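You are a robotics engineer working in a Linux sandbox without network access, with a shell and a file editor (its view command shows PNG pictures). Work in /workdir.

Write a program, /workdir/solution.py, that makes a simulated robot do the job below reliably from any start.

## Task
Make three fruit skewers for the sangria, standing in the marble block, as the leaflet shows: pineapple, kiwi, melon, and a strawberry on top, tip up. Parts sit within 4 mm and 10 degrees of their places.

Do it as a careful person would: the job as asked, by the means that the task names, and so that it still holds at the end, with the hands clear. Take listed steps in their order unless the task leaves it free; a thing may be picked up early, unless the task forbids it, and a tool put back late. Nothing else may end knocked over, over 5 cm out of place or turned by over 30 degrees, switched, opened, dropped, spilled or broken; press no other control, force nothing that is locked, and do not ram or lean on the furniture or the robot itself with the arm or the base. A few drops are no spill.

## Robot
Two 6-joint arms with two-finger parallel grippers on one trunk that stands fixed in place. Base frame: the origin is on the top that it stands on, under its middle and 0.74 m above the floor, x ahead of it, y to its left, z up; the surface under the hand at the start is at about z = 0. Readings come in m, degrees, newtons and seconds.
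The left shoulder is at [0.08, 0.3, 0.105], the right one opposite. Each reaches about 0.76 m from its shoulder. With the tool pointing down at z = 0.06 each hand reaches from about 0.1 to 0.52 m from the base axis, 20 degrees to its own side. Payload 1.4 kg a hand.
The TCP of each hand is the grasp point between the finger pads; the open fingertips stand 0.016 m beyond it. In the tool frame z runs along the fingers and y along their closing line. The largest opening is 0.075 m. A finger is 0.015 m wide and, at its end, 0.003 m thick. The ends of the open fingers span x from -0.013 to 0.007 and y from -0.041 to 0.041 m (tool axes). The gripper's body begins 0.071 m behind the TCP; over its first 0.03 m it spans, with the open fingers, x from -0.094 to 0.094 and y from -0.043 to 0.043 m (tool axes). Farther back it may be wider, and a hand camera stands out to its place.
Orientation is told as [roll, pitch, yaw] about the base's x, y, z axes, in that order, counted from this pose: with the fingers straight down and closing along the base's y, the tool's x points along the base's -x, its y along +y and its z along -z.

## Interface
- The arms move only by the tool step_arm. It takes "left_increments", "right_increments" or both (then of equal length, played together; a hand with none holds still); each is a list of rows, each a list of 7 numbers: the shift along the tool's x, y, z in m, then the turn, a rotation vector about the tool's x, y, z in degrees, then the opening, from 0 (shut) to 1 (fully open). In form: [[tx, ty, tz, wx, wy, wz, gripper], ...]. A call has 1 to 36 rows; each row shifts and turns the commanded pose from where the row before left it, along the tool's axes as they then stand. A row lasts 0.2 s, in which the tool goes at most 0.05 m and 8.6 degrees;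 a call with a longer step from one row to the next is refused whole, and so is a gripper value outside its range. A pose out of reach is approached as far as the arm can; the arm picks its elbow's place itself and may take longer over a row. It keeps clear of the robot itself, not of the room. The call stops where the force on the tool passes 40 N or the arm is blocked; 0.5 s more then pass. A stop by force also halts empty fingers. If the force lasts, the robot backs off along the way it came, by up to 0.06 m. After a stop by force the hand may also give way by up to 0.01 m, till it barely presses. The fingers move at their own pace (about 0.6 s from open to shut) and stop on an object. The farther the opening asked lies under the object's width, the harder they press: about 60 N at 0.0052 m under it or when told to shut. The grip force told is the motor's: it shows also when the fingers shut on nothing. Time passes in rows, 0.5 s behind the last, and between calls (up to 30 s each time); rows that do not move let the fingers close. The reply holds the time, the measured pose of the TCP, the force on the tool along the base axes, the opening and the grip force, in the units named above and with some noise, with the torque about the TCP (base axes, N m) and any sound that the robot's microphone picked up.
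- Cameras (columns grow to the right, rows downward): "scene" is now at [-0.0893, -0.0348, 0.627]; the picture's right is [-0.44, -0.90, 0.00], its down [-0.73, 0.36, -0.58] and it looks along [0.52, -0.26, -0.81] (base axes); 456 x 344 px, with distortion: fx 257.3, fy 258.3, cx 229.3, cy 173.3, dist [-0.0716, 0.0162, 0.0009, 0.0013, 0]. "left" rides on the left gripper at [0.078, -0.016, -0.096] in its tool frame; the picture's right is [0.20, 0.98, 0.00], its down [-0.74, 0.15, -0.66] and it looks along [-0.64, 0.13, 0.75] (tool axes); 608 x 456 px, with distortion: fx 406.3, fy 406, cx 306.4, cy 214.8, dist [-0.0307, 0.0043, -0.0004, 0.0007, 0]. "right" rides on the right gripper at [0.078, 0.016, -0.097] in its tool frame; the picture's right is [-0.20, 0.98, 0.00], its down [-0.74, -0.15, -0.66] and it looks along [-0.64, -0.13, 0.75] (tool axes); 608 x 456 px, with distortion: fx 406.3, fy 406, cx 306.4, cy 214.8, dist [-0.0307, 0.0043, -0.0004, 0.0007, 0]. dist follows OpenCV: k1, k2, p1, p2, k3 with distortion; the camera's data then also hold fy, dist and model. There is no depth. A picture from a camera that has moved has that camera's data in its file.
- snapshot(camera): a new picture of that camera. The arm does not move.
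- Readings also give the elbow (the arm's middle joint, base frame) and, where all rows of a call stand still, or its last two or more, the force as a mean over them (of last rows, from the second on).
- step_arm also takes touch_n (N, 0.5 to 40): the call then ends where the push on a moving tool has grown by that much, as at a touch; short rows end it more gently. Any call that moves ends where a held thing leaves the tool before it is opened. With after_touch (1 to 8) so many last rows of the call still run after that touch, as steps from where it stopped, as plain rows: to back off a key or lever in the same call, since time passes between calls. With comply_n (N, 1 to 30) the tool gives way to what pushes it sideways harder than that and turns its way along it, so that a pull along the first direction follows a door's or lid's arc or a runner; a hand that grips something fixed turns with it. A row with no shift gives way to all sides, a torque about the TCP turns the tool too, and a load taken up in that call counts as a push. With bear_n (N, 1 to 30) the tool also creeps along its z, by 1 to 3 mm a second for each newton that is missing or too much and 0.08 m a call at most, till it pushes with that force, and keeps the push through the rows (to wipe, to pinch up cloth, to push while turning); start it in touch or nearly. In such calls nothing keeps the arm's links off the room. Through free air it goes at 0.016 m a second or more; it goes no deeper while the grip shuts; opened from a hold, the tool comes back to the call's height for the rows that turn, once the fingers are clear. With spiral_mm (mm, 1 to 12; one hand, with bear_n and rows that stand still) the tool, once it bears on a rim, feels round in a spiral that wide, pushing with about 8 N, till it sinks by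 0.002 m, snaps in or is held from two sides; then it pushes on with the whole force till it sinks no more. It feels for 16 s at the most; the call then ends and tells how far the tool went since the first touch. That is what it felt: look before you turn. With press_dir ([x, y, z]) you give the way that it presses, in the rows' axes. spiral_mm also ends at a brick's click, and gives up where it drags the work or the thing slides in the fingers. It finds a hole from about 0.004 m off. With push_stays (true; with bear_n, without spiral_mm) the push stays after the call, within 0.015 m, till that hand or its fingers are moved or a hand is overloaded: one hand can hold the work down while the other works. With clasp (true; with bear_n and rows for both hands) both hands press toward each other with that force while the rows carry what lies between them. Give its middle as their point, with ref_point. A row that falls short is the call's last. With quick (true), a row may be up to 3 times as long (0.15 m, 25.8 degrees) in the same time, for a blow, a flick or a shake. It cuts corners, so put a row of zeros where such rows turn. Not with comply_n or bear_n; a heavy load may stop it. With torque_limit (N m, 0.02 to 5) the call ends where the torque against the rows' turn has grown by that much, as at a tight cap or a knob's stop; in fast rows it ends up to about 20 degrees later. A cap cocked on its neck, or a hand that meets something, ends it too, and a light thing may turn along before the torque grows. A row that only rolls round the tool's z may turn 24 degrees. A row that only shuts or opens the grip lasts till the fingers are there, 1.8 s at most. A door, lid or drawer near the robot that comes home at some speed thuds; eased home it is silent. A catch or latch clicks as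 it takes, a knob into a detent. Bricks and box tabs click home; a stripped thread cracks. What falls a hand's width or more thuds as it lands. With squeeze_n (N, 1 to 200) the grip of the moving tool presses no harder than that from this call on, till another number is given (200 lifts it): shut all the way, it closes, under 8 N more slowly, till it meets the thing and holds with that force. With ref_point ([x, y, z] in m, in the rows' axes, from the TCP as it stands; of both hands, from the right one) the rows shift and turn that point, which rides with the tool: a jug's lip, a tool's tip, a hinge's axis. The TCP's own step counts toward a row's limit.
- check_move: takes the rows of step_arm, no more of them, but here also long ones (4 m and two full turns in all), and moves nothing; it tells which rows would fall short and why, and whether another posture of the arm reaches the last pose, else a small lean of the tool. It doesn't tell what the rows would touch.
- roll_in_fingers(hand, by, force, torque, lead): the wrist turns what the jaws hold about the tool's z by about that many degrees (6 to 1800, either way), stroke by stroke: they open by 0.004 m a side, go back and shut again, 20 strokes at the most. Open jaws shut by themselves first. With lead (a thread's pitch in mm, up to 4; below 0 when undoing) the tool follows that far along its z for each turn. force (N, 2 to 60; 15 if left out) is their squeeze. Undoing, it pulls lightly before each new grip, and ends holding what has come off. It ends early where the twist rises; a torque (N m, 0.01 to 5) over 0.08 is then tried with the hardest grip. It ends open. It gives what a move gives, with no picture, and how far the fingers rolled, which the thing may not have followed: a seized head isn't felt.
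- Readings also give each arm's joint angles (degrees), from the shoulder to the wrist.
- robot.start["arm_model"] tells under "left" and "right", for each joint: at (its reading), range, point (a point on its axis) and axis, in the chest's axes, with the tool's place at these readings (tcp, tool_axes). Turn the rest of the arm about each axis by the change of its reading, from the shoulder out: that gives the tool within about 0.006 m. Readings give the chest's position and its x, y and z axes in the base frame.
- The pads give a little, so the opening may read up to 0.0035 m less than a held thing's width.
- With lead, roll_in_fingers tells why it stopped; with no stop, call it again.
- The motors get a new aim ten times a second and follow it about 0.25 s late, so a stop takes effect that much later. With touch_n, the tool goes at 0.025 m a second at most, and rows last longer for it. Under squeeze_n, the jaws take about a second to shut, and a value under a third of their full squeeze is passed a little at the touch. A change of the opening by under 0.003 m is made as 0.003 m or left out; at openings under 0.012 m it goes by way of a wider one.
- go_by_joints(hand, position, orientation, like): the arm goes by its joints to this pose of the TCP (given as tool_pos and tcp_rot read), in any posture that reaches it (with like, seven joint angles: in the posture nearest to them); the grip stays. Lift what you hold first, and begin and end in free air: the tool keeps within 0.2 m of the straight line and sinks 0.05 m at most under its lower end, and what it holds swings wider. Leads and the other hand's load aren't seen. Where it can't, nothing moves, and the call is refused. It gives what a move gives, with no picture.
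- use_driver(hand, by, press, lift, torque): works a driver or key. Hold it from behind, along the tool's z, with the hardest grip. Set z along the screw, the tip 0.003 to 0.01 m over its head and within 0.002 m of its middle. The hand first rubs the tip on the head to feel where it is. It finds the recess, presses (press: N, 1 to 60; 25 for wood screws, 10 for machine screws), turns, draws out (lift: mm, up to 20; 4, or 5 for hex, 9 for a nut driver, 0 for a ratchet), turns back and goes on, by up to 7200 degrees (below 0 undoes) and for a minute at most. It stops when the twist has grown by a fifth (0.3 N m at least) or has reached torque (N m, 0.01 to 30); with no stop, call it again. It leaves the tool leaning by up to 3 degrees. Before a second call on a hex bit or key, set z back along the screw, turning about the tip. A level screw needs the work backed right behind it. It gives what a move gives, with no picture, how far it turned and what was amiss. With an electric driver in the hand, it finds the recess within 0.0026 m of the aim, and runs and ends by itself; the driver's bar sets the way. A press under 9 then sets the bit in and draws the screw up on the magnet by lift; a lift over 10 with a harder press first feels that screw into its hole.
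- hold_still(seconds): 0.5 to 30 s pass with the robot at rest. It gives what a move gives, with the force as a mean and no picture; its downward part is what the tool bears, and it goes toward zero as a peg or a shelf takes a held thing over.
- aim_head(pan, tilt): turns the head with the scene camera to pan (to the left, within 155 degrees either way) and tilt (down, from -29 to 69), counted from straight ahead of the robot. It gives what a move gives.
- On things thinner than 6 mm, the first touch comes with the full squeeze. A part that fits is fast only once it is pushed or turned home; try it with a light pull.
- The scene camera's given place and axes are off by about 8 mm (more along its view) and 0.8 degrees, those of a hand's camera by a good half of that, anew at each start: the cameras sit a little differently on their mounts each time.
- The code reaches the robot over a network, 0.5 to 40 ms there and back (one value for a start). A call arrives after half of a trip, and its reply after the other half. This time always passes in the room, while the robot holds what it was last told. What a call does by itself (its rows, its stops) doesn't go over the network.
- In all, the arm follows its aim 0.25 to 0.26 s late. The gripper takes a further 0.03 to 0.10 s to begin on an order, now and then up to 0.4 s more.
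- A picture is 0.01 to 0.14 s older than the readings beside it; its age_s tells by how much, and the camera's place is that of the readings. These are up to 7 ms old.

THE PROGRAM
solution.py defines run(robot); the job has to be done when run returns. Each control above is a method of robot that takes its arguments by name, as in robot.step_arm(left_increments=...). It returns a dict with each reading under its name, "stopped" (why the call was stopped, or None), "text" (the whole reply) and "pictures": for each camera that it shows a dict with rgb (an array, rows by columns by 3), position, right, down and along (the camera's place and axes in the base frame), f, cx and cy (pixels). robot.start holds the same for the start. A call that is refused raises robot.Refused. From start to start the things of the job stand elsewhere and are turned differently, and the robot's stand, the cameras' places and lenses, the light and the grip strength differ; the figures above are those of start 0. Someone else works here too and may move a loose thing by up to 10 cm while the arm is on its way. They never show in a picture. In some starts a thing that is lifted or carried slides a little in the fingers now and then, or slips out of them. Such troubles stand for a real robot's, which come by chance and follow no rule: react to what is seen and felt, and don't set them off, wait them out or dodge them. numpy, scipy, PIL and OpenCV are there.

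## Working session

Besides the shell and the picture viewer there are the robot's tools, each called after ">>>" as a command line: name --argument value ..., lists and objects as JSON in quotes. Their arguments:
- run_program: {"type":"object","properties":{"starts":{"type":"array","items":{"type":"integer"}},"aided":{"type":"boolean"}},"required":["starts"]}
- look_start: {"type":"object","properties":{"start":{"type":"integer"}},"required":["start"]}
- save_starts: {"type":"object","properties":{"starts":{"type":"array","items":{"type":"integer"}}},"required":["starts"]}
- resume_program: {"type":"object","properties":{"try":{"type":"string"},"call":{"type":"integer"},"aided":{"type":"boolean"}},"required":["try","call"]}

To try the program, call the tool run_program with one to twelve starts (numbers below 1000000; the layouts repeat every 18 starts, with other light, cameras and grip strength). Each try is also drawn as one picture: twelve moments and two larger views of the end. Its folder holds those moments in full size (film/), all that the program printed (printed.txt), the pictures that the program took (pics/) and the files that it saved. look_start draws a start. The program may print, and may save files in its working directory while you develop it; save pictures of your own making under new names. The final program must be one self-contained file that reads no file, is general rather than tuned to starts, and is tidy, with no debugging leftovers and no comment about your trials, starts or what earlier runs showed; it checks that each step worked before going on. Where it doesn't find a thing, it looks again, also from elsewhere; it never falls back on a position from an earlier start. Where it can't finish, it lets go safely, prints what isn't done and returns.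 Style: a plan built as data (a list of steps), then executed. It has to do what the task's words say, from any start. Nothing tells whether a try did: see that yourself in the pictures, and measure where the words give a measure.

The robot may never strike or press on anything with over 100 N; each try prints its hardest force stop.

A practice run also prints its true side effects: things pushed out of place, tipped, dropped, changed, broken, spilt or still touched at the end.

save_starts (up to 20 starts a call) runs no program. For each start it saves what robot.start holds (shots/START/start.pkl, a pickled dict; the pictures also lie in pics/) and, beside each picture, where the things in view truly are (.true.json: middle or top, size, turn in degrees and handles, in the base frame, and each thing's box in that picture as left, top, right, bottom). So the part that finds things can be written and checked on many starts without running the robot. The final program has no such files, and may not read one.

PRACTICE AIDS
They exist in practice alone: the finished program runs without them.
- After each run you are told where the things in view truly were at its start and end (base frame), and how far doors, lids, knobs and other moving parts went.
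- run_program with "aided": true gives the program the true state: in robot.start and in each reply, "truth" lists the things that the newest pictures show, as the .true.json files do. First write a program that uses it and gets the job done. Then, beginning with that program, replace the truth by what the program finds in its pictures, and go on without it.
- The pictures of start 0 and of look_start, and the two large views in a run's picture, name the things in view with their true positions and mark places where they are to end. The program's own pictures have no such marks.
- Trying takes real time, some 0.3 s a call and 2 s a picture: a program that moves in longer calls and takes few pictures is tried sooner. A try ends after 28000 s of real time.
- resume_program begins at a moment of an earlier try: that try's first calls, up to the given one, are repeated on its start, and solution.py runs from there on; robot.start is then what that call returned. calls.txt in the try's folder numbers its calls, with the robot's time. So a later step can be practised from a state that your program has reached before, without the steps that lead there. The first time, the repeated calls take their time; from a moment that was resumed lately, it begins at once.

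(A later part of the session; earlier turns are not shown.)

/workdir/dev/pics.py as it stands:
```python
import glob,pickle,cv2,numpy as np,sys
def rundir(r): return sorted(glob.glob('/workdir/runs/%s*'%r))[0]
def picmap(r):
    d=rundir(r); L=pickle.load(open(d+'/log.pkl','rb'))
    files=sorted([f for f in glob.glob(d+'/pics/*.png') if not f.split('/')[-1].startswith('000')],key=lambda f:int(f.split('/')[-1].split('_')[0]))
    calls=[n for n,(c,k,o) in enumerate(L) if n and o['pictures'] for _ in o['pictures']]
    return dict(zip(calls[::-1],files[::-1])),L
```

```bash
cd /workdir && cat dev/src/40_arm.py dev/src/10_belief.py
```

```text
# ---------------------------------------------------------------- arms

JOINTS = [0, 1, 3, 4, 5, 6]
DEAD_BAND = np.array([0.27, 0.13, 0.56, 0.42, 0.48, 0.33]) * DEG
BAND_PER_TORQUE = np.array([0, 0.085, 0, 0, 0, 0]) * DEG
SLACK = 0.12 * DEG
FULL_OPENING = 75 * MM
LINK_RADIUS = 0.04
STALLED = 3.3 * MM
ELBOW_LEAST = 25 * DEG
PARKED = np.radians([-128, 22, 57, 72, 90, 0])
SLID = spread(3, 0.6, 3, 4, 10, 4)

Body = namedtuple('Body', 'shape pose')


def chain(steps, angles):
    """Frames of the six links and the tool, for joint angles (..., 6)."""
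    spin = np.zeros(angles.shape + (4, 4)) + np.eye(4)
    spin[..., 0, 0] = spin[..., 1, 1] = np.cos(angles)
    spin[..., 1, 0] = np.sin(angles)
    spin[..., 0, 1] = -spin[..., 1, 0]
    frames = np.zeros(angles.shape[:-1] + (7, 4, 4))
    frames[..., :6, :, :] = steps[:6] @ spin
    frames[..., 6, :, :] = steps[6]
    for i in range(1, 7):
        frames[..., i, :, :] = frames[..., i - 1, :, :] @ frames[..., i, :, :]
    return frames


def joint_jacobian(frames, point=None):
    """Shift of a point (the TCP if none is given) and turn of the tool, per joint angle."""
    point = frames[..., 6:, :3, 3] if point is None else point
    axes = frames[..., :6, :3, 2]
    return np.swapaxes(np.concatenate([np.cross(axes, point - frames[..., :6, :3, 3]), axes], -1), -1, -2)


def gap(T, goal):
    """Shift and turn from pose(s) T to the goal, in the room's axes."""
    turn = rotation_vector(goal[..., :3, :3] @ np.swapaxes(T[..., :3, :3], -1, -2))
    return np.concatenate([goal[..., :3, 3] - T[..., :3, 3], turn], -1)


def link_centres(frames):
    """Centres of the balls that stand for an arm's links, from the shoulder to the wrist."""
    joints, share = frames[..., :3, 3], np.linspace(0, 1, 8)[:, None]
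    links = [joints[..., k:k + 1, :] * (1 - share) + joints[..., k + 1:k + 2, :] * share for k in (1, 2)]
    return np.concatenate(links + [joints[..., 4:6, :]], -2)


class Kinematics:
    """One arm as its readings describe it (nominal), and as the belief corrects it."""

    def __init__(self, belief, start, side):
        self.belief, self.side = belief, side
        model = start['arm_model'][side]
        chest = rigid(square_up(start['chest axes']), start['chest position'])
        self.zero = np.radians(model['at'])[JOINTS]
        self.low, self.high = np.radians(model['range'])[JOINTS].T
        self.low[2] = ELBOW_LEAST
        homes = [rigid(Rotation.align_vectors([model['axis'][j]], [UP])[0].as_matrix(), model['point'][j])
                 for j in JOINTS]
        homes = chest @ np.array(homes + [rigid(square_up(model['tool_axes']), model['tcp'])])
        self.steps = inverse(np.vstack([[np.eye(4)], homes[:-1]])) @ homes
        self.shoulder, self.sense = homes[0, :3, 3], np.sign(homes[0, 2, 2])
        column = [(0, 0, z, 0.05) for z in (0.02, 0.06)] + [(0, y, -0.04, 0.06) for y in (-0.08, -0.045, 0.045, 0.08)]
        self.base = np.array(column) + (*self.shoulder[:2], 0, 0)
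        self.links = [Frame(belief, self.steps[0], spread(3, 3, 2.2, 0.7, 0.7, 1.5))]
        self.links += [Frame(belief, step, spread(0, 0, 0, 0.15, 0.15, offset))
                       for step, offset in zip(self.steps[1:], (1.2, 1.2, 2.5, 1.5, 2.8))]
        errors = [((0, 0, 0, 0.5, 0.3, 0), (0, 0.05, 0.05, 0.2, 0.3, 0.3)),
                  ((-0.12, -0.02, -0.01, -0.02, -0.05, -0.03), (0.06, 0.04, 0.04, 0.04, 0.05, 0.05)),
                  ((0,) * 6, (0, 0.02, 0.02, 0.06, 0.1, 0.05)), ((0,) * 6, (0.04,) * 6)]
        self.errors = [Unknown(belief, np.radians(mean), np.diag(np.radians(sigma) ** 2)) for mean, sigma in errors]
        self.flex, self.play, self.droop, self.jitter = self.errors
        corners = lathe([(-33, 33), (33, 33)], sides=12)
        self.upper_arm = Shape('arm', [Solid(np.vstack([corners, corners + self.steps[2, :3, 3]]))], *[None] * 5)
        self.slack, self.q = np.zeros(6), self.angles(start)
        mount = inverse(self.nominal(self.q)) @ camera_pose(start['pictures'][side])
        self.eye = Frame(belief, mount, spread(3, 3, 4, 0.4, 0.4, 0.4), self)

    def nominal(self, q):
        return chain(self.steps, q - self.zero)[..., 6, :, :]

    def angles(self, reply):
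        """Joint angles, made finer with the tool's read pose."""
        q = np.radians(reply[self.side + '_joint angles'])[JOINTS]
        turned = Rotation.from_euler('xyz', reply[self.side + '_tcp_rot'], degrees=True).as_matrix()
        read = rigid(turned @ pointing(0, 0), reply[self.side + '_tool_pos'])
        frames, weight = chain(self.steps, q - self.zero), 1 / np.repeat([0.1 * MM, 0.04 * DEG], 3)
        rows = np.vstack([joint_jacobian(frames) * weight[:, None], np.eye(6) / (0.035 * DEG)])
        return q + np.linalg.lstsq(rows, np.r_[gap(frames[6], read) * weight, np.zeros(6)], rcond=None)[0]

    def causes(self, q):
        """What each joint's error grows with: gravity's torque, the last motion, the side it hangs on."""
        frames = chain(self.steps, q - self.zero)
        axes, points = frames[..., :6, :2, 2], frames[..., :6, :2, 3]
        hand = (frames[..., 6, :2, :] @ (-0.04, 0, -0.09, 1))[..., None, :]
        centres = np.concatenate([points[..., :1, :], (points[..., 1:3, :] + points[..., 2:4, :]) / 2,
                                  points[..., 4:, :], hand], -2)
        weights = np.triu(np.tile([0, 1.3, 1.0, 0.45, 0.35, 0.6], (6, 1))) * 9.81
        lever = weights @ centres - weights.sum(1)[:, None] * points
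        torque = lever[..., 0] * axes[..., 1] - lever[..., 1] * axes[..., 0]
        return torque, self.slack, np.tanh(torque / 0.05), 1.0

    def frames(self, q):
        """True frames of the links and the tool at the readings q."""
        slip = sum(error.value * cause for error, cause in zip(self.errors, self.causes(q)))
        return chain(np.array([link.value for link in self.links] + [self.steps[6]]), q + slip - self.zero)

    def tool(self, q):
        return self.frames(q)[..., 6, :, :]

    @property
    def pose(self):
        return self.tool(self.q)

    @property
    def balls(self):
        centres = link_centres(self.frames(self.q))
        return np.vstack([self.base, np.c_[centres, np.full(len(centres), LINK_RADIUS)]])

    @property
    def limb(self):
        """The upper arm, which may stand in the way of the hand's camera."""
        return Body(self.upper_arm, self.frames(self.q)[1])

    def twists(self):
        frames, out = self.frames(self.q), np.zeros((6, len(self.belief.cov)))
        for link, before in zip(self.links, [np.eye(4), *frames]):
            out[:, link.slot] = adjoint(before @ link.value)
        turning = joint_jacobian(frames, np.zeros(3))
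        for error, cause in zip(self.errors, self.causes(self.q)):
            out[:, error.slot] = turning * cause
        return out

    def solve(self, goals, seed=None):
        """Readings that put the tool at the goals, and how far (rad) they stay inside the joints' ranges."""
        if seed is None:
            seed = np.zeros(goals.shape[:-2] + (6,)) + np.radians([0, 20, 85, 50, 90, 0])
            seed[..., 0] = self.sense * heading(goals[..., :3, 3] - 0.06 * goals[..., :3, 2] - self.shoulder)
        shape, weight = goals.shape[:-2], np.array([1, 1, 1, 0.2, 0.2, 0.2])
        q, goals = (seed + np.zeros(shape + (6,))).reshape(-1, 6), goals.reshape(-1, 4, 4)
        missed, busy = np.ones(len(q)), np.ones(len(q), bool)
        for count in range(24):
            frames = self.frames(q[busy])
            error = gap(frames[:, 6], goals[busy]) * weight
            rows = np.swapaxes(joint_jacobian(frames), 1, 2) * weight
            step = np.linalg.solve(rows @ np.swapaxes(rows, 1, 2) + 1e-5 * np.eye(6), rows @ error[..., None])[..., 0]
            q[busy] = np.clip(q[busy] + step / (abs(step).max(1, keepdims=True) / 0.5).clip(1), self.low, self.high)
            before, missed[busy] = missed.copy(), norm(error, axis=1)
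            busy &= (missed > 2e-5) & ((count < 7) | (missed < 0.95 * before))
            if not busy.any():
                break
        room = np.where(missed < 2e-4, np.minimum(q - self.low, self.high - q).min(1), -1)
        return q.reshape(shape + (6,)), room.reshape(shape)

    def bearing(self, tool, point):
        """Yaw of a tool pose, counted from the way from the shoulder to a point, and its tilt."""
        return wrap(heading(tool[:3, 1]) - np.pi / 2 - heading(point - self.shoulder)), np.arcsin(-tool[2, 0])

    def passed(self, q):
        """Note that the joints went to q; their slack follows."""
        self.slack, self.q = np.clip(self.slack + (q - self.q) / SLACK, -1, 1), q
        self.jitter.value = np.zeros(6)
        self.jitter.forget(self.jitter.doubt)


class Arm(Kinematics):
    """Moves one arm. A joint stops a dead band short of its command, so commands lead by that much."""

    def __init__(self, robot, belief, side):
        super().__init__(belief, robot.start, side)
        self.robot, self.command, self.grip = robot, self.q, 1.0
        self.hand = Thing(belief, None, np.eye(4), np.zeros((6, 6)), self)
        self.lens = Lens(robot.start['pictures'][side], self.eye)
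        self.load, self.calibrated, self.anchored, self.berth = None, False, False, 0.0
        self.note(robot.start)

    def note(self, reply):
        self.passed(self.angles(reply))
        self.opening, self.squeeze = reply[self.side + '_opening'], reply[self.side + '_grasp_force']
        self.hand.shape = hand_shape(round(self.opening / MM, 1))

    def anchor(self):
        """Rows count from the commanded pose; make that known by sending the arm to where it is."""
        if self.anchored:
            return
        here, self.command = self.nominal(self.q), self.q
        angles = Rotation.from_matrix(here[:3, :3] @ pointing(0, 0)).as_euler('xyz', degrees=True)
        with suppress(self.robot.Refused):
            self.note(self.robot.go_by_joints(hand=self.side, position=here[:3, 3].tolist(),
                                              orientation=angles.tolist(),
                                              like=np.degrees(np.insert(self.q, 2, 0)).tolist()))
        self.anchored = True

    def step(self, rows, **options):
        rows = np.c_[rows[:, :3], rows[:, 3:] / DEG, np.full(len(rows), self.grip)]
        try:
            reply = self.robot.step_arm(**{self.side + '_increments': rows.tolist()}, **options)
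        except self.robot.Refused as refusal:
            self.anchored = False
            raise Trouble(f'a move of the {self.side} arm was refused: {refusal}') from refusal
        self.note(reply)
        halted = reply['stopped'] or 'out of reach' in reply['text']
        if "robot's body" in reply['text']:
            self.berth = min(self.berth + 4 * MM, 12 * MM)
        self.anchored &= not halted
        if self.load and not self.grips(self.load.shape):
            raise Trouble(f'the {self.load.shape.name} slipped out of the fingers')
        if halted:
            raise Trouble(f'the {self.side} arm was stopped: {reply["stopped"] or "out of reach"}')

    def send(self, commands):
        for first in range(0, len(commands), 36):
            part = commands[first:first + 36]
            poses = self.nominal(np.vstack([self.command, part]))
            self.command = part[-1]
            self.step(change(poses[:-1], poses[1:]))

    def sample(self, path, spacing, eased=False):
        """Points along straight joint-space legs, so spaced that no part of the hand moves farther between two."""
        fine = np.vstack([np.linspace(a, b, 2 + int(abs(b - a).max() / 0.1))[1:] for a, b in zip(path, path[1:])])
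        fine = np.vstack([path[0], fine])
        poses = self.nominal(fine)
        steps = change(poses[:-1], poses[1:])
        sizes = np.max([norm(steps[:, :3], axis=1), 0.3 * norm(steps[:, 3:], axis=1),
                        0.2 * abs(np.diff(fine, axis=0)).max(1)], 0)
        ends = np.r_[0, np.cumsum(sizes + 1e-9)]
        share = np.linspace(0, 1, 2 + int(ends[-1] / spacing * (1.35 if eased else 1)))
        along = ends[-1] * (0.3 * share + 0.7 * share ** 2 * (3 - 2 * share) if eased else share)
        return np.stack([np.interp(along, ends, joint) for joint in fine.T], 1), along

    def band(self, q):
        return DEAD_BAND + BAND_PER_TORQUE * abs(self.causes(q)[0])

    def catch_up(self, ways):
        """Joints that were just moving (the given ways) trail by their dead band; that shows where the command lies."""
        drift = self.q + ways * self.band(self.q) - self.command
        self.command = self.command + 0.7 * abs(ways) * drift.clip(-0.5 * DEG, 0.5 * DEG)

    def follow(self, legs, stride=0.033):
        """Move through legs (lists of readings), and all but rest at the end of each."""
        self.anchor()
        commands, command, last, travel = [], self.command, self.q, np.zeros(6)
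        for leg in legs:
            path = self.sample([self.q, *leg], stride, eased=True)[0][1:]
            for q, band in zip(path, self.band(path)):
                step = (q - last) * (abs(q - last) > 0.08 * DEG)
                command = np.where(step, q + band * np.sign(step), command)
                last, travel = last + step, travel * (travel * step >= 0) + step
                commands.append(command)
                self.passed(q)
            commands.append(command)
        slack = self.slack
        self.send(np.array(commands))
        self.slack = slack
        self.catch_up(np.sign(travel) * (abs(travel) > DEG))

    def straight(self, goal):
        """Readings along the straight line of the tool to the goal."""
        start = self.pose
        step = change(start, goal)
        count = 2 + int(max(norm(step[:3]) / 0.006, norm(step[3:]) / 0.03))
        share = np.linspace(0, 1, count)[1:, None]
        path, room = self.solve(start @ pose(share * step[:3], share * step[3:]), self.q)
        if room.min() < 0.2 * DEG:
            raise NoWay(f'the {self.side} arm cannot follow a straight line there')
        return path

    def creep(self, path):
        """Follow a straight path point by point until the hand stays behind; tells how far short it ends."""
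        goal = self.tool(path[-1])[:3, 3]
        way = (goal - self.pose[:3, 3]) / norm(goal - self.pose[:3, 3])
        for q in path:
            self.follow([[q]])
            if (self.tool(q) - self.pose)[:3, 3] @ way > STALLED:
                break
        return (goal - self.pose[:3, 3]) @ way

    def nudge(self, turns):
        """Turn a little the joints that have non-zero entries."""
        self.anchor()
        ways, before = np.sign(turns), self.q
        lacking = (self.band(self.q) - (self.command - self.q) * ways).clip(0)
        backlash = self.play.value * (ways - self.slack) * abs(ways)
        self.send((self.command + turns - backlash + ways * lacking)[None])
        self.catch_up(ways * ((self.q - before) * ways > 0.1 * DEG))

    def settle(self, goal, point, tolerance, free=UP):
        """Bring a point of the tool to where it is at the goal, with few joints; errors along free count less."""
        weight = np.diag([1, 1, 1, 0.012, 0.012, 0.012])
        weight[:3, :3] -= 0.7 * np.outer(free, free)
        unfollowed = np.zeros(3)
        for count in range(8):
            frames = self.frames(self.q)
            error = weight @ gap(frames[6] @ pose(point), goal @ pose(point))
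            unfollowed += error[:3] * (count > 0)
            if norm(error[:3]) < tolerance or norm(unfollowed) > 4.5 * MM:
                break
            rows = weight @ joint_jacobian(frames, carry(frames[6], point))
            used = np.array(list(product((0, 1), repeat=6))[1:])
            parts = rows.T * used[..., None]
            turns = np.linalg.solve(parts @ np.swapaxes(parts, 1, 2) + 2e-5 * np.eye(6), parts @ error[:, None])[..., 0]
            taut = (self.command - self.q) * np.sign(turns) > 0.7 * self.band(self.q)
            scatter = used * np.where(taut, 0.08, 0.16) * DEG * norm(rows, axis=0)
            best = turns[norm(np.c_[turns @ rows.T - error, scatter, 0.0045 * turns], axis=1).argmin()]
            self.nudge(best / max(1, abs(best).max() / (2 * DEG)))

    def open(self, width):
        """Set the fingers to a width; as long as they press on something, their squeeze stays limited."""
        options = {'squeeze_n': 200} if self.grip else {}
        self.grip = min(width / FULL_OPENING, 1.0)
        self.step(np.zeros((1, 6)), **options)

    def release(self, width):
        self.load = None
        self.open(width)

    def shut(self, force):
        self.grip = 0.0
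        self.step(np.zeros((1, 6)), squeeze_n=force)
        self.step(np.zeros((2, 6)))

    def grips(self, shape):
        """Whether the fingers press on something as wide as the shape."""
        return self.squeeze > 0.5 and max(0.8 * shape.width - 2 * MM, 1.5 * MM) < self.opening < shape.width + 3 * MM

    def hold(self, thing, grasp):
        """Note that the fingers have shut on a thing and centred it."""
        place = inverse(self.pose) @ thing.pose
        place[1, 3] -= carry(place, grasp.height * UP)[1]
        about = adjoint(inverse(place) @ pose(grasp.pad, (0, np.arctan2(place[0, 2], place[2, 2]), 0)))
        thing.put(place, about @ SLID @ about.T, self)
        thing.forget(about @ grasp.doubt @ about.T)
        self.load = thing


# ---------------------------------------------------------------- belief

class Belief:
    """Joint covariance of all members; each member keeps its own mean and owns six numbers."""

    def __init__(self):
        self.members, self.cov = [], np.zeros((0, 0))

    def admit(self, member):
        self.members.append(member)
        self.cov = np.pad(self.cov, (0, 6))
        return slice(len(self.cov) - 6, len(self.cov))

    def update(self, jacobian, information, error):
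        """Take in that jacobian @ state was measured as error, with the given information matrix."""
        across = self.cov @ jacobian.T
        gain = across @ np.linalg.solve(np.eye(len(error)) + information @ jacobian @ across, information)
        self.cov -= gain @ across.T
        self.cov = (self.cov + self.cov.T) / 2
        step = gain @ error
        for member in self.members:
            member.correct(step[member.slot])


class Unknown:
    """Six uncertain numbers; doubt is their covariance as long as nothing has been learnt about them."""

    def __init__(self, belief, value, doubt):
        self.belief, self.slot, self.value, self.doubt = belief, belief.admit(self), value, doubt
        self.forget(doubt)

    def forget(self, cov):
        """Keep the mean, but be no surer of it than cov."""
        self.belief.cov[self.slot] = self.belief.cov[:, self.slot] = 0
        self.loosen(cov)

    def loosen(self, cov):
        self.belief.cov[self.slot, self.slot] += cov

    def correct(self, step):
        self.value = self.value + step


class Frame(Unknown):
    """An uncertain pose (value) that rides on a parent, or stands in the room."""

    def __init__(self, belief, value, doubt, parent=None):
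        super().__init__(belief, value, doubt)
        self.parent = parent

    def correct(self, step):
        if step.any():
            self.value = self.value @ pose(step[:3], step[3:])

    @property
    def pose(self):
        return self.parent.pose @ self.value if self.parent else self.value

    def twists(self):
        """How the pose moves in the room for each number of the belief."""
        out = self.parent.twists() if self.parent else np.zeros((6, len(self.belief.cov)))
        out[:, self.slot] += adjoint(self.pose)
        return out

    def seen_from(self, other):
        """Jacobian of the pose relative to another frame, in this frame's axes."""
        return adjoint(inverse(self.pose)) @ (self.twists() - other.twists())

    def rides_on(self, other):
        return self.parent is other or isinstance(self.parent, Frame) and self.parent.rides_on(other)

    def put(self, value, doubt, parent=None):
        self.value, self.doubt, self.parent = value, doubt, parent
        self.forget(doubt)
```

```bash
cd /workdir && for d in runs/0[0-3]*_start*; do n=$(grep -c "slipped" $d/printed.txt 2>/dev/null); t=$(grep -c "test:" $d/printed.txt 2>/dev/null); if [ "$n" != "0" ] && [ -n "$n" ]; then echo $d slips=$n tests=$t; fi; done; ls runs | sed 's/_.*//' | uniq -c | tr '\n' ';'
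```

```text
runs/023_start90 slips=6 tests=8
runs/023_start91 slips=6 tests=8
runs/023_start94 slips=6 tests=8
runs/027_start2004 slips=1 tests=0
runs/027_start2010 slips=1 tests=0
runs/035_start0 slips=7 tests=7
runs/035_start13 slips=8 tests=8
runs/035_start3 slips=8 tests=8
runs/035_start9 slips=2 tests=2
      1 002;      1 003;      1 004;      3 005;      1 006;      1 007;      1 008;      1 009;      2 010;      9 011;      1 012;      1 013;      4 014;      3 015;      1 016;     10 017;      1 018;     12 019;     12 020;     12 021;     12 022;      3 023;      4 024;     12 025;     12 026;     12 027;      4 028;      1 029;      1 030;      1 031;      1 032;     12 033;      2 034;      4 035;
```

```bash
cd /workdir && cat dev/src/00_head.py dev/src/20_shapes.py
```

```text
"""Three fruit skewers, standing in the marble block.

The arms are soft and their readings are a few degrees off, so everything rests on the cameras:
  Belief   one Kalman filter over the arms' errors, the cameras' mounts and the poses of all things
  Picture  finds the outline of a known shape and hands what it measured to the belief
  Arm      kinematics, and moves that allow for the joints' friction
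  Space    clearances and collision-free routes
  Job      the plan (a list of steps) and the skills that carry each step out and check it
Lengths are in metres and angles in radians, unless MM or DEG says otherwise.
"""
from collections import namedtuple
from contextlib import suppress
from functools import lru_cache
from itertools import cycle, product

import cv2
import numpy as np
from scipy.optimize import linear_sum_assignment
from scipy.spatial import ConvexHull
from scipy.spatial.distance import cdist
from scipy.spatial.transform import Rotation

MM, DEG = 1e-3, np.pi / 180
UP = np.array([0.0, 0.0, 1.0])
norm = np.linalg.norm


class Trouble(Exception):
    """A step did not work; it may be tried again from the state that is left."""


class NoWay(Trouble):
    """An arm cannot get to a pose."""


class Blocked(Trouble):
    """A step cannot be begun."""


class Unseen(Trouble):
    """A thing is not where it was thought to be."""

    def __init__(self, thing):
        super().__init__(f'the {thing.shape.name} is not where it was thought to be')
        self.thing = thing


# ---------------------------------------------------------------- geometry

def rigid(matrix, shift):
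    """Pose(s) from rotation matrices and positions."""
    shift = np.asarray(shift, float)
    out = np.zeros(np.broadcast_shapes(matrix.shape[:-2], shift.shape[:-1]) + (4, 4))
    out[..., :3, :3], out[..., :3, 3], out[..., 3, 3] = matrix, shift, 1
    return out


def pose(shift=(0, 0, 0), turn=(0.0, 0.0, 0.0)):
    """Pose(s) from positions and rotation vectors."""
    return rigid(Rotation.from_rotvec(turn).as_matrix(), shift)


def inverse(T):
    back = np.swapaxes(T[..., :3, :3], -1, -2)
    return rigid(back, -(back @ T[..., :3, 3:])[..., 0])


def carry(T, points):
    """Points of a frame, seen from outside it."""
    return np.asarray(points, float) @ np.swapaxes(T[..., :3, :3], -1, -2) + (
        T[..., None, :3, 3] if T.ndim > 2 else T[:3, 3])


def rotation_vector(R):
    axis = (R - np.swapaxes(R, -1, -2))[..., (2, 0, 1), (1, 2, 0)] + 1e-14
    sine = norm(axis, axis=-1, keepdims=True)
    return axis / sine * np.arctan2(sine, np.trace(R, axis1=-2, axis2=-1)[..., None] - 1)


def change(A, B):
    """Shift and rotation vector that lead from A to B, in A's axes."""
    step = inverse(A) @ B
    return np.concatenate([step[..., :3, 3], rotation_vector(step[..., :3, :3])], -1)


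def adjoint(T):
    """Turns a small (shift, turn) in T's axes into one in the outer axes."""
    R = T[:3, :3]
    return np.block([[R, np.cross(T[:3, 3], R.T).T], [np.zeros((3, 3)), R]])


def square_up(columns):
    left, _, right = np.linalg.svd(np.array(columns, float).T)
    return left @ right


def pointing(yaw, tilt):
    """Tool axes with the fingers leaning from straight down toward the heading yaw."""
    angles = np.stack(np.broadcast_arrays(yaw, -np.asarray(tilt)), -1)
    return Rotation.from_euler('ZY', angles).as_matrix() @ np.diag([-1.0, 1.0, -1.0])


def heading(vector):
    return np.arctan2(vector[..., 1], vector[..., 0])


def wrap(angle, period=2 * np.pi):
    return (angle + period / 2) % period - period / 2


def lean(T):
    return np.arccos(np.clip(T[2, 2], -1, 1))


def spread(x, y, z, roll, pitch, yaw):
    """Covariance of a pose, from standard deviations in mm and degrees."""
    return np.diag([x * MM, y * MM, z * MM, roll * DEG, pitch * DEG, yaw * DEG]) ** 2


# ---------------------------------------------------------------- shapes

class Solid:
    """A convex body."""

    def __init__(self, points):
        self.points = np.asarray(points, float)
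        self.planes = np.unique(ConvexHull(self.points).equations.round(5), axis=0)
        self.centre = (self.points.min(0) + self.points.max(0)) / 2
        self.radius = norm(self.points - self.centre, axis=1).max()

    def distance(self, points):
        """Lower bound of the points' distance from the body, negative inside."""
        return (points @ self.planes[:, :3].T + self.planes[:, 3]).max(-1)

    def hides(self, eye, points, margin):
        """Which points lie behind or inside the body, grown by margin."""
        near = self.planes[:, :3] @ eye + self.planes[:, 3] - margin
        slope = (points - eye) @ self.planes[:, :3].T
        crossing = -near / np.where(slope == 0, 1e-12, slope)
        enter = np.where(slope < 0, crossing, 0).max(1)
        return enter < np.where(slope >= 0, crossing, 1).min(1).clip(max=1)


def lathe(profile, at=(0, 0), flat=0, sides=48):
    """Points of rings (height, radius in mm) round a vertical axis; flat makes them rounded squares."""
    angle = (np.arange(sides) + 0.5) * 2 * np.pi / sides
    ring = np.stack([np.cos(angle), np.sin(angle)], 1)
    return np.vstack([np.c_[at + radius * ring + flat * np.sign(ring), np.full(sides, height)]
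                      for height, radius in profile]) * MM


def box(xs, ys, zs):
    return np.array(list(product(xs, ys, zs)), float) * MM


# solids hide what lies behind them; drawn are convex point clouds whose outlines show in pictures;
# balls (x, y, z, radius) stand for the shape when routes are planned.
Shape = namedtuple('Shape', 'name solids drawn balls height width round')


def fruit_shape(name, profile, flat=0):
    height, width = profile[-1][0], 2 * (flat + max(radius for _, radius in profile))
    bores = [lathe([(level, BORE / 2)]) for level in (0, height)]
    balls = [[*point, 9 * MM] for point in lathe([(height / 2, width / 2 - 7)], sides=8)]
    balls += [[0, 0, (height - 9) * MM, 10 * MM]]
    return Shape(name, [Solid(lathe(profile, flat=flat, sides=12))], [lathe(profile, flat=flat)] + bores,
                 np.array(balls), height * MM, width * MM, not flat)


def stand_shape(name, length, width, height, holes, bore):
    xs, ys = (-length / 2, length / 2), (-width / 2, width / 2)
    drawn = [box(np.linspace(*xs, 23), np.linspace(*ys, 8), [height])]
    drawn += [lathe([(height, bore / 2)], at=(x, 0)) for x in holes]
    grid = box(np.linspace(10 - length / 2, length / 2 - 10, 11),
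               np.linspace(10 - width / 2, width / 2 - 10, round(width / 19)), [height - 14])
    return Shape(name, [Solid(box(xs, ys, (0, height)))], drawn, np.c_[grid, np.full(len(grid), 16 * MM)],
                 height * MM, width * MM, False)


def skewer_shape():
    parts = [[(0, 5.2), (3, 6.8), (46, 6.8)], [(45.1, 10.9), (48.1, 10.9)], [(48, 1.93), (152, 1.93), (160, 0.8)]]
    balls = [[0, 0, z, 2.5] for z in range(53, 159, 7)] + [[0, 0, 44, 11.5], [0, 0, 28, 8], [0, 0, 10, 8]]
    drawn = [lathe(part) for part in parts] + [lathe(parts[1][1:])]
    return Shape('skewer', [Solid(lathe(part, sides=12)) for part in parts], drawn,
                 np.array(balls) * MM, 160 * MM, 3.6 * MM, True)


@lru_cache(maxsize=256)
def hand_shape(opening):
    """Fingers (opening in mm) and palm, in the tool's axes; the fingertips are drawn."""
    levels = [(15.1, -6.2, 0, 2.9), (-10.4, -27.8, 0.6, 7.2), (-55, -68, 3.7, 26), (-71, -94, 4, 29)]
    tips, solids = [], [box((-94, 12), (-50, 50), (-71, -101)), box((-6, 10), (-66, 66), (-64, -71))]
    for side in (1, -1):
        cuts = [box((back, 6), side * (opening / 2 + np.array(faces)), [z]) for z, back, *faces in levels]
        solids += [np.vstack(cuts[:2]), np.vstack(cuts[1:])]
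        tips.append(np.vstack([*cuts[:2], (cuts[1] + cuts[2]).mean(0) / 2]))
    return Shape('hand', [Solid(points) for points in solids], tips, None, 0.05, 0, False)


BORE = 7.2
HOLES, SLOTS = (-75, 0, 75), (-55, 0, 55)
BLOCK = stand_shape('block', 220.3, 76.2, 32, HOLES, 14.8)
HOLDER = stand_shape('holder', 169.3, 55.4, 26.1, SLOTS, 17.1)
SKEWER = skewer_shape()
PINEAPPLE = fruit_shape('pineapple', [(0, 4.7), (0.8, 5.5), (18.1, 5.5), (18.9, 4.7)], flat=8.95)
KIWI = fruit_shape('kiwi', [(0, 19.1), (0.65, 19.7), (15.35, 19.7), (16, 19.1)])
MELON = fruit_shape('melon', [(0, 9.3), (5, 13.1), (11.4, 14.4), (17.8, 13.1), (22.8, 9.3)])
STRAWBERRY = fruit_shape('strawberry', [(0, 11), (4, 14.9), (10, 16.3), (16, 15.2), (22, 13.4), (28, 10.3),
                                        (32.2, 6.5)])
FRUITS = (PINEAPPLE, KIWI, MELON, STRAWBERRY)
PARTS = (SKEWER, *FRUITS)
PLATE_FLOOR, SLOT_FLOOR, HOLE_FLOOR, COLLAR = 5 * MM, 6 * MM, 10 * MM, 48 * MM


class Thing(Frame):
    """A frame with a shape; its origin is the middle of its underside."""

    def __init__(self, belief, shape, value, doubt, parent=None):
        super().__init__(belief, value, doubt, parent)
        self.shape = shape

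    def point(self, height):
        return carry(self.pose, height * UP)

    @property
    def squeezed(self):
        return isinstance(self.parent, Arm) and self.shape in FRUITS

    @property
    def looks(self):
        """The shape as it appears: fruit gives in a grip."""
        if not self.squeezed:
            return self.shape
        way, given = self.value[1, :3], max(1 - (self.parent.opening + 0.8 * MM) / self.shape.width, 0)
        press = np.eye(3) - given * np.outer(way, way)
        return self.shape._replace(solids=[Solid(solid.points @ press) for solid in self.shape.solids],
                                   drawn=[cloud @ press for cloud in self.shape.drawn])

    @property
    def balls(self):
        return np.c_[carry(self.pose, self.shape.balls[:, :3]), self.shape.balls[:, 3]]
```

```bash
cd /workdir && python3 dev/sheet.py 035_start9 3 0.7 o 258 309 312 361 367 376 2>&1 | tail -3
```

```text
(no output)
```

View /workdir/v/a.png

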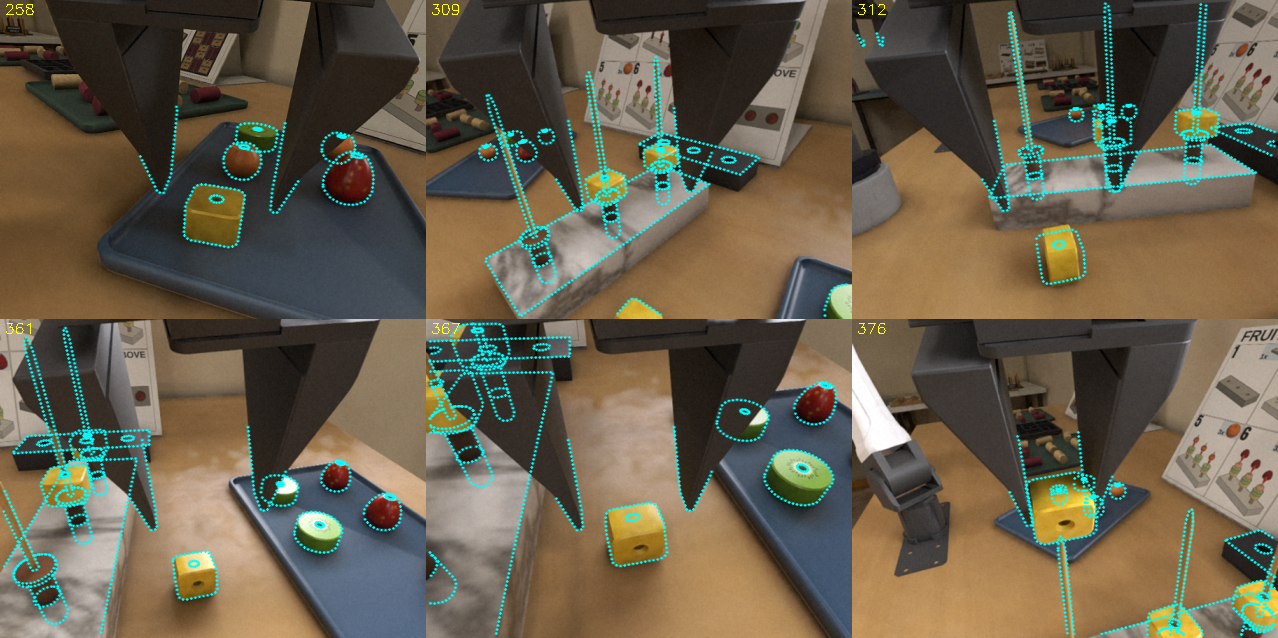

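```bash
cd /workdir && for r in 019 020 021 022 025 026 027 028 033; do for d in runs/${r}_start*; do m=$(grep -v "All three" $d/printed.txt | sed 's/^\[[0-9]*\] //' | cut -c1-70 | tr '\n' ';' | cut -c1-260); [ -n "$m" ] && echo "$d: $m"; done; done
```

```text
runs/019_start54: skewer 1: the fingers missed the skewer;skewer 2: the skewer does not go on;skewer 3: the skewer is not where it was thought to be;skewer 3: the skewer is not where it was thought to be;skewer 3: the skewer is not where it was thought to be;
runs/019_start55: strawberry 1: the strawberry is not where it was thought to be;
runs/019_start57: strawberry 1: the strawberry is not where it was thought to be;
runs/019_start60: pineapple 2: the pineapple is not where it was thought to be;kiwi 3: the right arm cannot get there;strawberry 3: the right arm cannot get there;
runs/019_start63: pineapple 3: the pineapple is not where it was thought to be;kiwi 3: the left arm cannot follow a straight line there;
runs/019_start71: skewer 3: the fingers missed the skewer;skewer 3: the skewer is not where it was thought to be;skewer 3: the skewer is not where it was thought to be;skewer 3: the skewer is not where it was thought to be;skewer 3: the skewer is not where it was thought to be;
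runs/020_start59: kiwi 1: the kiwi is not where it was thought to be;
runs/020_start62: kiwi 1: the kiwi is not where it was thought to be;kiwi 1: the left arm was stopped: out of reach;kiwi 3: the left arm was stopped: out of reach;kiwi 3: no kiwi is to be found;kiwi 3: no kiwi is to be found;kiwi 3: no kiwi is to be found;kiwi 3: no kiwi is to 
runs/020_start72: finding the block, the skewers and the fruit: the skewer is not where ;finding the block, the skewers and the fruit: the skewer is not where ;finding the block, the skewers and the fruit: the skewer is not where ;finding the block, the skewers and the fruit: t
runs/020_start74: pineapple 3: the pineapple is not where it was thought to be;pineapple 3: no pineapple can be brought there;pineapple 3: no pineapple can be brought there;pineapple 3: no pineapple can be brought there;pineapple 3: no pineapple can be brought there;pineapple 3
runs/020_start75: pineapple 3: the pineapple is not where it was thought to be;melon 3: no melon is to be found;melon 3: no melon is to be found;melon 3: no melon is to be found;melon 3: no melon is to be found;melon 3: no melon is to be found;melon 3: no melon is to be found;N
runs/020_start81: pineapple 1: the skewer is not where it was thought to be;kiwi 2: the left arm cannot follow a straight line there;strawberry 1: the skewer is not where it was thought to be;strawberry 1: the strawberry is not where it was thought to be;strawberry 1: the straw
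runs/021_start90: kiwi 1: the kiwi is not where it was thought to be;
runs/021_start92: strawberry 1: the strawberry does not come to rest over its place;
runs/021_start96: melon 3: the right arm cannot get there;
runs/022_start103: pineapple 2: the pineapple is not where it was thought to be;
runs/022_start104: strawberry 1: the skewer is not where it was thought to be;strawberry 3: the strawberry is not where it was thought to be;
runs/022_start105: strawberry 3: the strawberry is not where it was thought to be;
runs/022_start107: melon 1: the melon is not where it was thought to be;
runs/022_start117: pineapple 2: the right arm was stopped: out of reach;
runs/022_start97: strawberry 1: the skewer is not where it was thought to be;
runs/025_start110: finding the block, the skewers and the fruit: the right arm was stoppe;
runs/025_start115: pineapple 2: the pineapple is not where it was thought to be;
runs/025_start120: kiwi 1: the kiwi is not where it was thought to be;
runs/026_start1001: kiwi 3: the kiwi is not where it was thought to be;
runs/026_start1003: melon 3: the melon is not where it was thought to be;
runs/026_start1007: pineapple 3: the pineapple is not where it was thought to be;
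runs/026_start1017: pineapple 1: the pineapple is not where it was thought to be;melon 2: the melon is not where it was thought to be;
runs/027_start2004: kiwi 3: the kiwi slipped out of the fingers;melon 3: the right arm cannot follow a straight line there;melon 3: the right arm cannot get there;melon 3: the right arm cannot get there;melon 3: the right arm cannot follow a straight line there;melon 3: the right
runs/027_start2005: skewer 2: the holder is not where it was thought to be;
runs/027_start2010: kiwi 1: the kiwi slipped out of the fingers;
runs/027_start2011: skewer 1: the block is not where it was thought to be;
runs/028_start2004: melon 3: the right arm cannot follow a straight line there;melon 3: the right arm cannot get there;melon 3: the right arm cannot get there;melon 3: the right arm cannot follow a straight line there;melon 3: the right arm cannot follow a straight line there;mel
runs/033_start399999: strawberry 3: the strawberry is not where it was thought to be;
runs/033_start888888: pineapple 1: the pineapple is not where it was thought to be;
```

```bash
cd /workdir && cat dev/src/30_vision.py dev/src/35_topview.py
```

```text
# ---------------------------------------------------------------- vision

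# Hue, its tolerance (degrees), and the saturations between which a pixel begins to count.
PAINTS = {'pineapple': (-77, 11, 0.50, 0.9), 'kiwi': (-104, 15, 0.12, 0.4),
          'melon': (-48, 11, 0.47, 0.7), 'strawberry': (-8, 20, 0.25, 0.7), 'plate': (130, 25, 0.1, 0.25)}
GREY, TABLE = np.array([0.03, -0.04]), np.array([0.26, -0.42])

Outline = namedtuple('Outline', 'pixels normals flow whole')
Fit = namedtuple('Fit', 'pose information share edges paint')


def lookup(image, pixels):
    """Bilinear samples of an image at an (m, n, 2) array of pixels."""
    return cv2.remap(image, pixels.astype(np.float32), None, cv2.INTER_LINEAR)


def blur(image, sigma):
    return cv2.GaussianBlur(image, (0, 0), sigma)


def best_fit(fits):
    return max(filter(None, fits), key=lambda fit: fit.share + 0.2 * fit.paint, default=None)


def camera_pose(data):
    return rigid(square_up([data['right'], data['down'], data['along']]), data['position'])


class Lens:
    """What a camera, whose frame is eye, would see."""

    def __init__(self, data, eye):
        self.eye, self.dist = eye, np.array(data.get('dist', np.zeros(5)), float)
        self.focal = np.array([data['f'], data.get('fy', data['f'])], float)
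        self.middle = np.array([data['cx'], data['cy']], float)
        self.size = np.array(np.shape(data['rgb'])[1::-1])

    def project(self, points):
        """Pixels of points given in the camera's axes."""
        flat = points[..., :2] / points[..., 2:].clip(1e-3)
        x, y = flat[..., 0], flat[..., 1]
        k1, k2, p1, p2, k3 = self.dist
        rr = (x * x + y * y).clip(max=3)
        radial = 1 + rr * (k1 + rr * (k2 + rr * k3))
        bent = np.stack([x * radial + 2 * p1 * x * y + p2 * (rr + 2 * x * x),
                         y * radial + 2 * p2 * x * y + p1 * (rr + 2 * y * y)], -1)
        return bent * self.focal + self.middle

    def inside(self, pixels, border=4):
        return ((pixels > border) & (pixels < self.size - 1 - border)).all(-1)

    def outline(self, shape, place, blockers, spacing=3.0):
        """The visible outline of a shape at a place, and how its pixels flow when the shape moves."""
        view = inverse(self.eye.pose) @ place
        points, tangents = [np.zeros((0, 3))], [np.zeros((0, 3))]
        for cloud in shape.drawn:
            seen = carry(view, cloud)
            ahead = seen[:, 2] > 0.45 * norm(seen, axis=1)
            cloud, seen = cloud[ahead], seen[ahead]
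            if len(cloud) < 4:
                continue
            flat = seen[:, :2] / seen[:, 2:] * self.focal
            a = cv2.convexHull(flat.astype(np.float32), returnPoints=False).ravel()
            b = np.roll(a, -1)
            ends = np.r_[0, np.cumsum(norm(flat[b] - flat[a], axis=1))]
            step = np.clip(spacing, ends[-1] / 300, ends[-1] / 12)
            along = np.arange(step / 2, ends[-1], step)
            k = np.searchsorted(ends, along) - 1
            t, a, b = (along - ends[k]) / np.diff(ends)[k], a[k], b[k]
            t = t * seen[a, 2] / (t * seen[a, 2] + (1 - t) * seen[b, 2])
            tangents.append(cloud[b] - cloud[a])
            points.append(cloud[a] + t[:, None] * tangents[-1])
        points, tangents = np.vstack(points), np.vstack(tangents)
        pixels = self.project(carry(view, points))
        shown, eye = self.inside(pixels), inverse(view)[:3, 3]
        for solid in shape.solids:
            shown[shown] = ~solid.hides(eye, points[shown], -0.3 * MM)
        for solid, where in blockers:
            relative = inverse(where) @ place
            shown[shown] = ~solid.hides(carry(relative, eye), carry(relative, points[shown]), 0.7 * MM)
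        whole, points, pixels = len(points), points[shown], pixels[shown]
        nudged = self.project(carry(view, points[:, None] + 1e-5 * np.eye(3)))
        slide = np.swapaxes(nudged - pixels[:, None], 1, 2) / 1e-5
        along = np.einsum('nij,nj->ni', slide, tangents[shown])
        normals = along[:, ::-1] * (1, -1) / norm(along, axis=1, keepdims=True)
        flow = np.concatenate([slide, np.cross(points[:, None], slide)], 2)
        flow[..., 5] *= not shape.round
        return Outline(pixels, normals, flow, whole)

    def blockers(self, shape, place, things):
        """The solids of other things that may stand between the camera and the shape."""
        eye, hull = self.eye.pose[:3, 3], np.vstack([solid.points for solid in shape.solids])
        middle = (hull.min(0) + hull.max(0)) / 2
        ray, reach = carry(place, middle) - eye, norm(hull - middle, axis=1).max() + 0.02
        found = []
        for thing in things:
            where = thing.pose
            for solid in thing.shape.solids:
                offset = carry(where, solid.centre) - eye
                nearest = ray * np.clip(offset @ ray / (ray @ ray), 0, 1)
                if norm(offset - nearest) < solid.radius + reach and solid.distance(carry(inverse(where), eye)) > MM:
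                    found.append((solid, where))
        return found


class Picture(Lens):
    """What a camera saw."""

    def __init__(self, data, eye):
        super().__init__(data, eye)
        self.rgb = blur(np.asarray(data['rgb'], np.float32), 0.7)
        self.light = self.rgb.mean(2)
        logs = np.log(self.rgb + 8)
        self.chroma = logs[..., ::2] - logs[..., 1:2] - GREY.astype(np.float32)
        self.colour = (2 * self.rgb - self.light[..., None]) / np.float32(np.sqrt(3))
        dx, dy = (cv2.Sobel(self.colour, cv2.CV_32F, *order, scale=1 / 8) for order in ((1, 0), (0, 1)))
        doubled = np.stack([(dx * dx - dy * dy).sum(2), 2 * (dx * dy).sum(2)], -1)
        self.grain = doubled / (norm(doubled, axis=2) + (0.04 * (self.light + 30)) ** 2)[..., None]
        self.maps = {}

    def paint(self, name):
        """How much each pixel (0 to 1) has the colour of the named shape."""
        if name not in self.maps:
            self.maps[name] = np.zeros_like(self.light)
            if name in PAINTS:
                hue, width, pale, full = PAINTS[name]
                off = wrap(heading(self.chroma) - hue * DEG) / (width * DEG)
                strength = ((norm(self.chroma, axis=2) - pale) / (full - pale)).clip(0, 1)
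                self.maps[name] = (np.exp(-off ** 4 / 4) * strength).astype(np.float32)
        return self.maps[name]

    def search(self, shape, outline, cov, random, coloured):
        """The likeliest change of pose within cov, by annealing a swarm over edge and colour maps."""
        values, vectors = np.linalg.eigh(cov)
        root = vectors * np.sqrt(values.clip(0))
        pixels, normals, flow = (part[::1 + len(outline.pixels) // 110] for part in outline[:3])
        flow = flow @ root
        across = np.einsum('ni,nij->nj', normals, flow)
        stiffness = across.T @ across / len(across)
        reach = float(np.sqrt(np.trace(stiffness)))
        if reach < 0.8:
            return np.zeros(6)
        doubled = np.stack([normals[:, 0] ** 2 - normals[:, 1] ** 2, 2 * normals[:, 0] * normals[:, 1]], 1)
        swarm = random.normal(0, 1.4, (int(np.clip(150 * reach, 300, 3000)), 6))
        for level in [4] * (reach > 14) + [2] * (reach > 5) + [1, 1, 0.5]:
            if (shape.name, level) not in self.maps:
                layers = np.dstack([self.grain, self.paint(shape.name)]).astype(np.float32)
                self.maps[shape.name, level] = blur(layers, level)
            layers = self.maps[shape.name, level]
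            at = pixels + (swarm @ flow.reshape(-1, 6).T).reshape(len(swarm), -1, 2)
            score = (lookup(layers, at)[..., :2] * doubled).sum(2).mean(1)
            if coloured:
                score += (lookup(layers, at - 3 * normals) - lookup(layers, at + 3 * normals))[..., 2].mean(1)
            best = swarm[np.argsort(0.004 * (swarm ** 2).sum(1) - score)[:40]]
            stride = np.linalg.cholesky(np.linalg.inv(stiffness / level ** 2 + 3 * np.eye(6)))
            swarm = np.vstack([best, np.repeat(best, 20, 0) + random.normal(size=(800, 6)) @ stride.T])
        return root @ best[0]

    def edges(self, outline, reach):
        """Offset of the nearest clear edge along each normal, and whether there is one."""
        steps = np.arange(-reach - 1, reach + 1.01, 0.5)
        at = outline.pixels[:, None] + steps[:, None] * outline.normals[:, None]
        profile = lookup(self.colour, at)
        slope = norm(profile[:, 2:] - profile[:, :-2], axis=2)
        left, peak, right = slope[:, :-2], slope[:, 1:-1], slope[:, 2:]
        floor = 0.018 * (lookup(self.light, at)[:, 2:-2] + 30)
        nx, ny = outline.normals.T[..., None]
        grain = lookup(self.grain, at[:, 2:-2])
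        square = grain[..., 0] * (nx * nx - ny * ny) + grain[..., 1] * 2 * nx * ny > 0.5 * norm(grain, axis=2)
        worth = np.sqrt(peak) * np.exp(-(steps[2:-2] / reach) ** 2)
        worth *= (peak >= left) & (peak >= right) & (peak > floor) & square
        pick = np.arange(len(worth)), worth.argmax(1)
        bend = np.minimum(left - 2 * peak + right, -1e-6)[pick]
        return steps[2:-2][pick[1]] + 0.25 * ((left - right)[pick] / bend).clip(-1, 1), worth[pick] > 0

    def fit(self, shape, guess, cov, things, random):
        """Where the shape is near the guess, with the information that its edges give; None if it is hidden."""
        blockers = self.blockers(shape, guess, things)
        outline = self.outline(shape, guess, blockers)
        if len(outline.pixels) < 14:
            return None
        # Glare can take the colour out of a fruit's top, so it is also sought by its edges alone.
        starts = [self.search(shape, outline, cov, random, coloured) for coloured in {False, shape.name in PAINTS}]
        return best_fit(self.refine(shape, guess, cov, blockers, start) for start in starts)

    def refine(self, shape, guess, cov, blockers, start):
        """Draw the outline onto the nearest edges, beginning so far from the guess."""
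        prior = np.diag([0] * 6 + [1 / 0.35 ** 2, 1 / 0.15 ** 2, 1 / 0.15 ** 2])
        prior[:6, :6] = np.linalg.inv(cov + spread(0.02, 0.02, 0.02, 0.02, 0.02, 0.02))
        state = np.r_[start, 0, 0, 0]
        for reach in (4, 3, 2.5):
            linear = state[:6].copy()
            place = guess @ pose(linear[:3], linear[3:])
            outline = self.outline(shape, place, blockers)
            if len(outline.pixels) < 14:
                return None
            offsets, found = self.edges(outline, reach)
            rows = np.c_[np.einsum('ni,nij->nj', outline.normals, outline.flow), np.ones(len(found)), outline.normals]
            offsets = offsets + rows[:, :6] @ linear
            for tolerance in (reach / 2, 1.0, 0.7, 0.6):
                weight = found / (1 + ((offsets - rows @ state) / tolerance) ** 2) / 0.7 ** 2
                data, pull = rows.T * weight @ rows, rows.T * weight @ offsets
                state = np.linalg.solve(data + prior, pull)
        matched = found & (abs(offsets - rows @ state) < 1)
        unbias = data[:6, 6:] @ np.linalg.inv(data[6:, 6:] + prior[6:, 6:])
        information, pull = data[:6, :6] - unbias @ data[6:, :6], pull[:6] - unbias @ pull[6:]
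        error = np.linalg.solve(information + 1e-3 * prior[:6, :6], pull + 1e-3 * prior[:6, :6] @ state[:6])
        core = outline.pixels - 3 * outline.normals
        paint = lookup(self.paint(shape.name), core[None]).mean() if shape.name in PAINTS else 1.0
        return Fit(guess @ pose(state[:3], state[3:6]), (information, error), matched.mean(), matched.sum(), paint)


class TopView:
    """A picture laid flat on the table, for finding things of unknown place; balls hide parts of it."""

    CELL = 5 * MM

    def __init__(self, picture, height, balls=()):
        self.picture, eye = picture, picture.eye.pose
        x, y = np.meshgrid(np.arange(-0.05, 0.66, self.CELL), np.arange(-0.85, 0.85, self.CELL), indexing='ij')
        self.points = np.stack([x, y, np.full_like(x, height)], -1)
        seen = carry(inverse(eye), self.points)
        rays, self.pixels = seen / norm(seen, axis=2, keepdims=True), picture.project(seen)
        self.valid = picture.inside(self.pixels, 0) & (rays[..., 2] > 0.5)
        for *centre, radius in balls:
            centre = carry(inverse(eye), centre)
            self.valid &= rays @ centre < np.sqrt(max(centre @ centre - radius ** 2, 0))

    def layer(self, image):
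        return lookup(image.astype(np.float32), self.pixels) * self.valid

    def peaks(self, score, least, apart):
        """Cells of the local maxima, best first."""
        size = 2 * int(apart / self.CELL) + 1
        cells = np.argwhere((score >= cv2.dilate(score, np.ones((size, size)))) & (score > least) & self.valid)
        return sorted(map(tuple, cells), key=lambda cell: -score[cell])

    def fruit(self, shape):
        """(score, point) of the blobs that have the fruit's colour and size; those on a plate score higher."""
        paint = self.layer(self.picture.paint(shape.name))
        score = blur(paint, 7 * MM / self.CELL) - 1.3 * blur(paint, 24 * MM / self.CELL)
        plate = blur(self.layer(self.picture.paint('plate')), 24 * MM / self.CELL)
        return [(score[cell] + plate[cell], self.points[cell]) for cell in self.peaks(score, 0.06, 0.025)]

    def stands(self, shape):
        """(score, pose) of the colourless bars that have the block's or the holder's size and shade."""
        picture = self.picture
        wood = self.layer(norm(picture.chroma - (TABLE - GREY), axis=2) < 0.2)
        shade = self.layer(picture.light)
        shade /= np.median(shade[wood > 0.9]) if wood.max() > 0.9 else 128
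        grey = ((0.36 - self.layer(norm(picture.chroma, axis=2))) / 0.16).clip(0, 1) * self.valid
        body = grey * ((shade - 0.7) / 0.25 if shape is BLOCK else (0.85 - shade) / 0.3).clip(0, 1)
        half = shape.solids[0].points.max(0)[:2]
        grid = np.stack(np.meshgrid(*[np.arange(-30, 31) * self.CELL] * 2, indexing='ij'), -1)
        yaws, scores = np.arange(0, 180, 6) * DEG, []
        for yaw in yaws:
            beyond = (abs(grid @ pose(turn=yaw * UP)[:2, :2]) - half).max(2)
            inner, outer = (mask / mask.sum() for mask in (beyond < 0, (beyond > 0.012) & (beyond < 0.032)))
            scores.append(cv2.filter2D(body, -1, inner - 0.7 * outer) + 0.3 * cv2.filter2D(wood, -1, outer - inner))
        best, turn = np.max(scores, 0), yaws[np.argmax(scores, 0)]
        return [(best[cell], pose(self.points[cell] * (1, 1, 0), turn[cell] * UP))
                for cell in self.peaks(best, 0.3, 0.06)]
```

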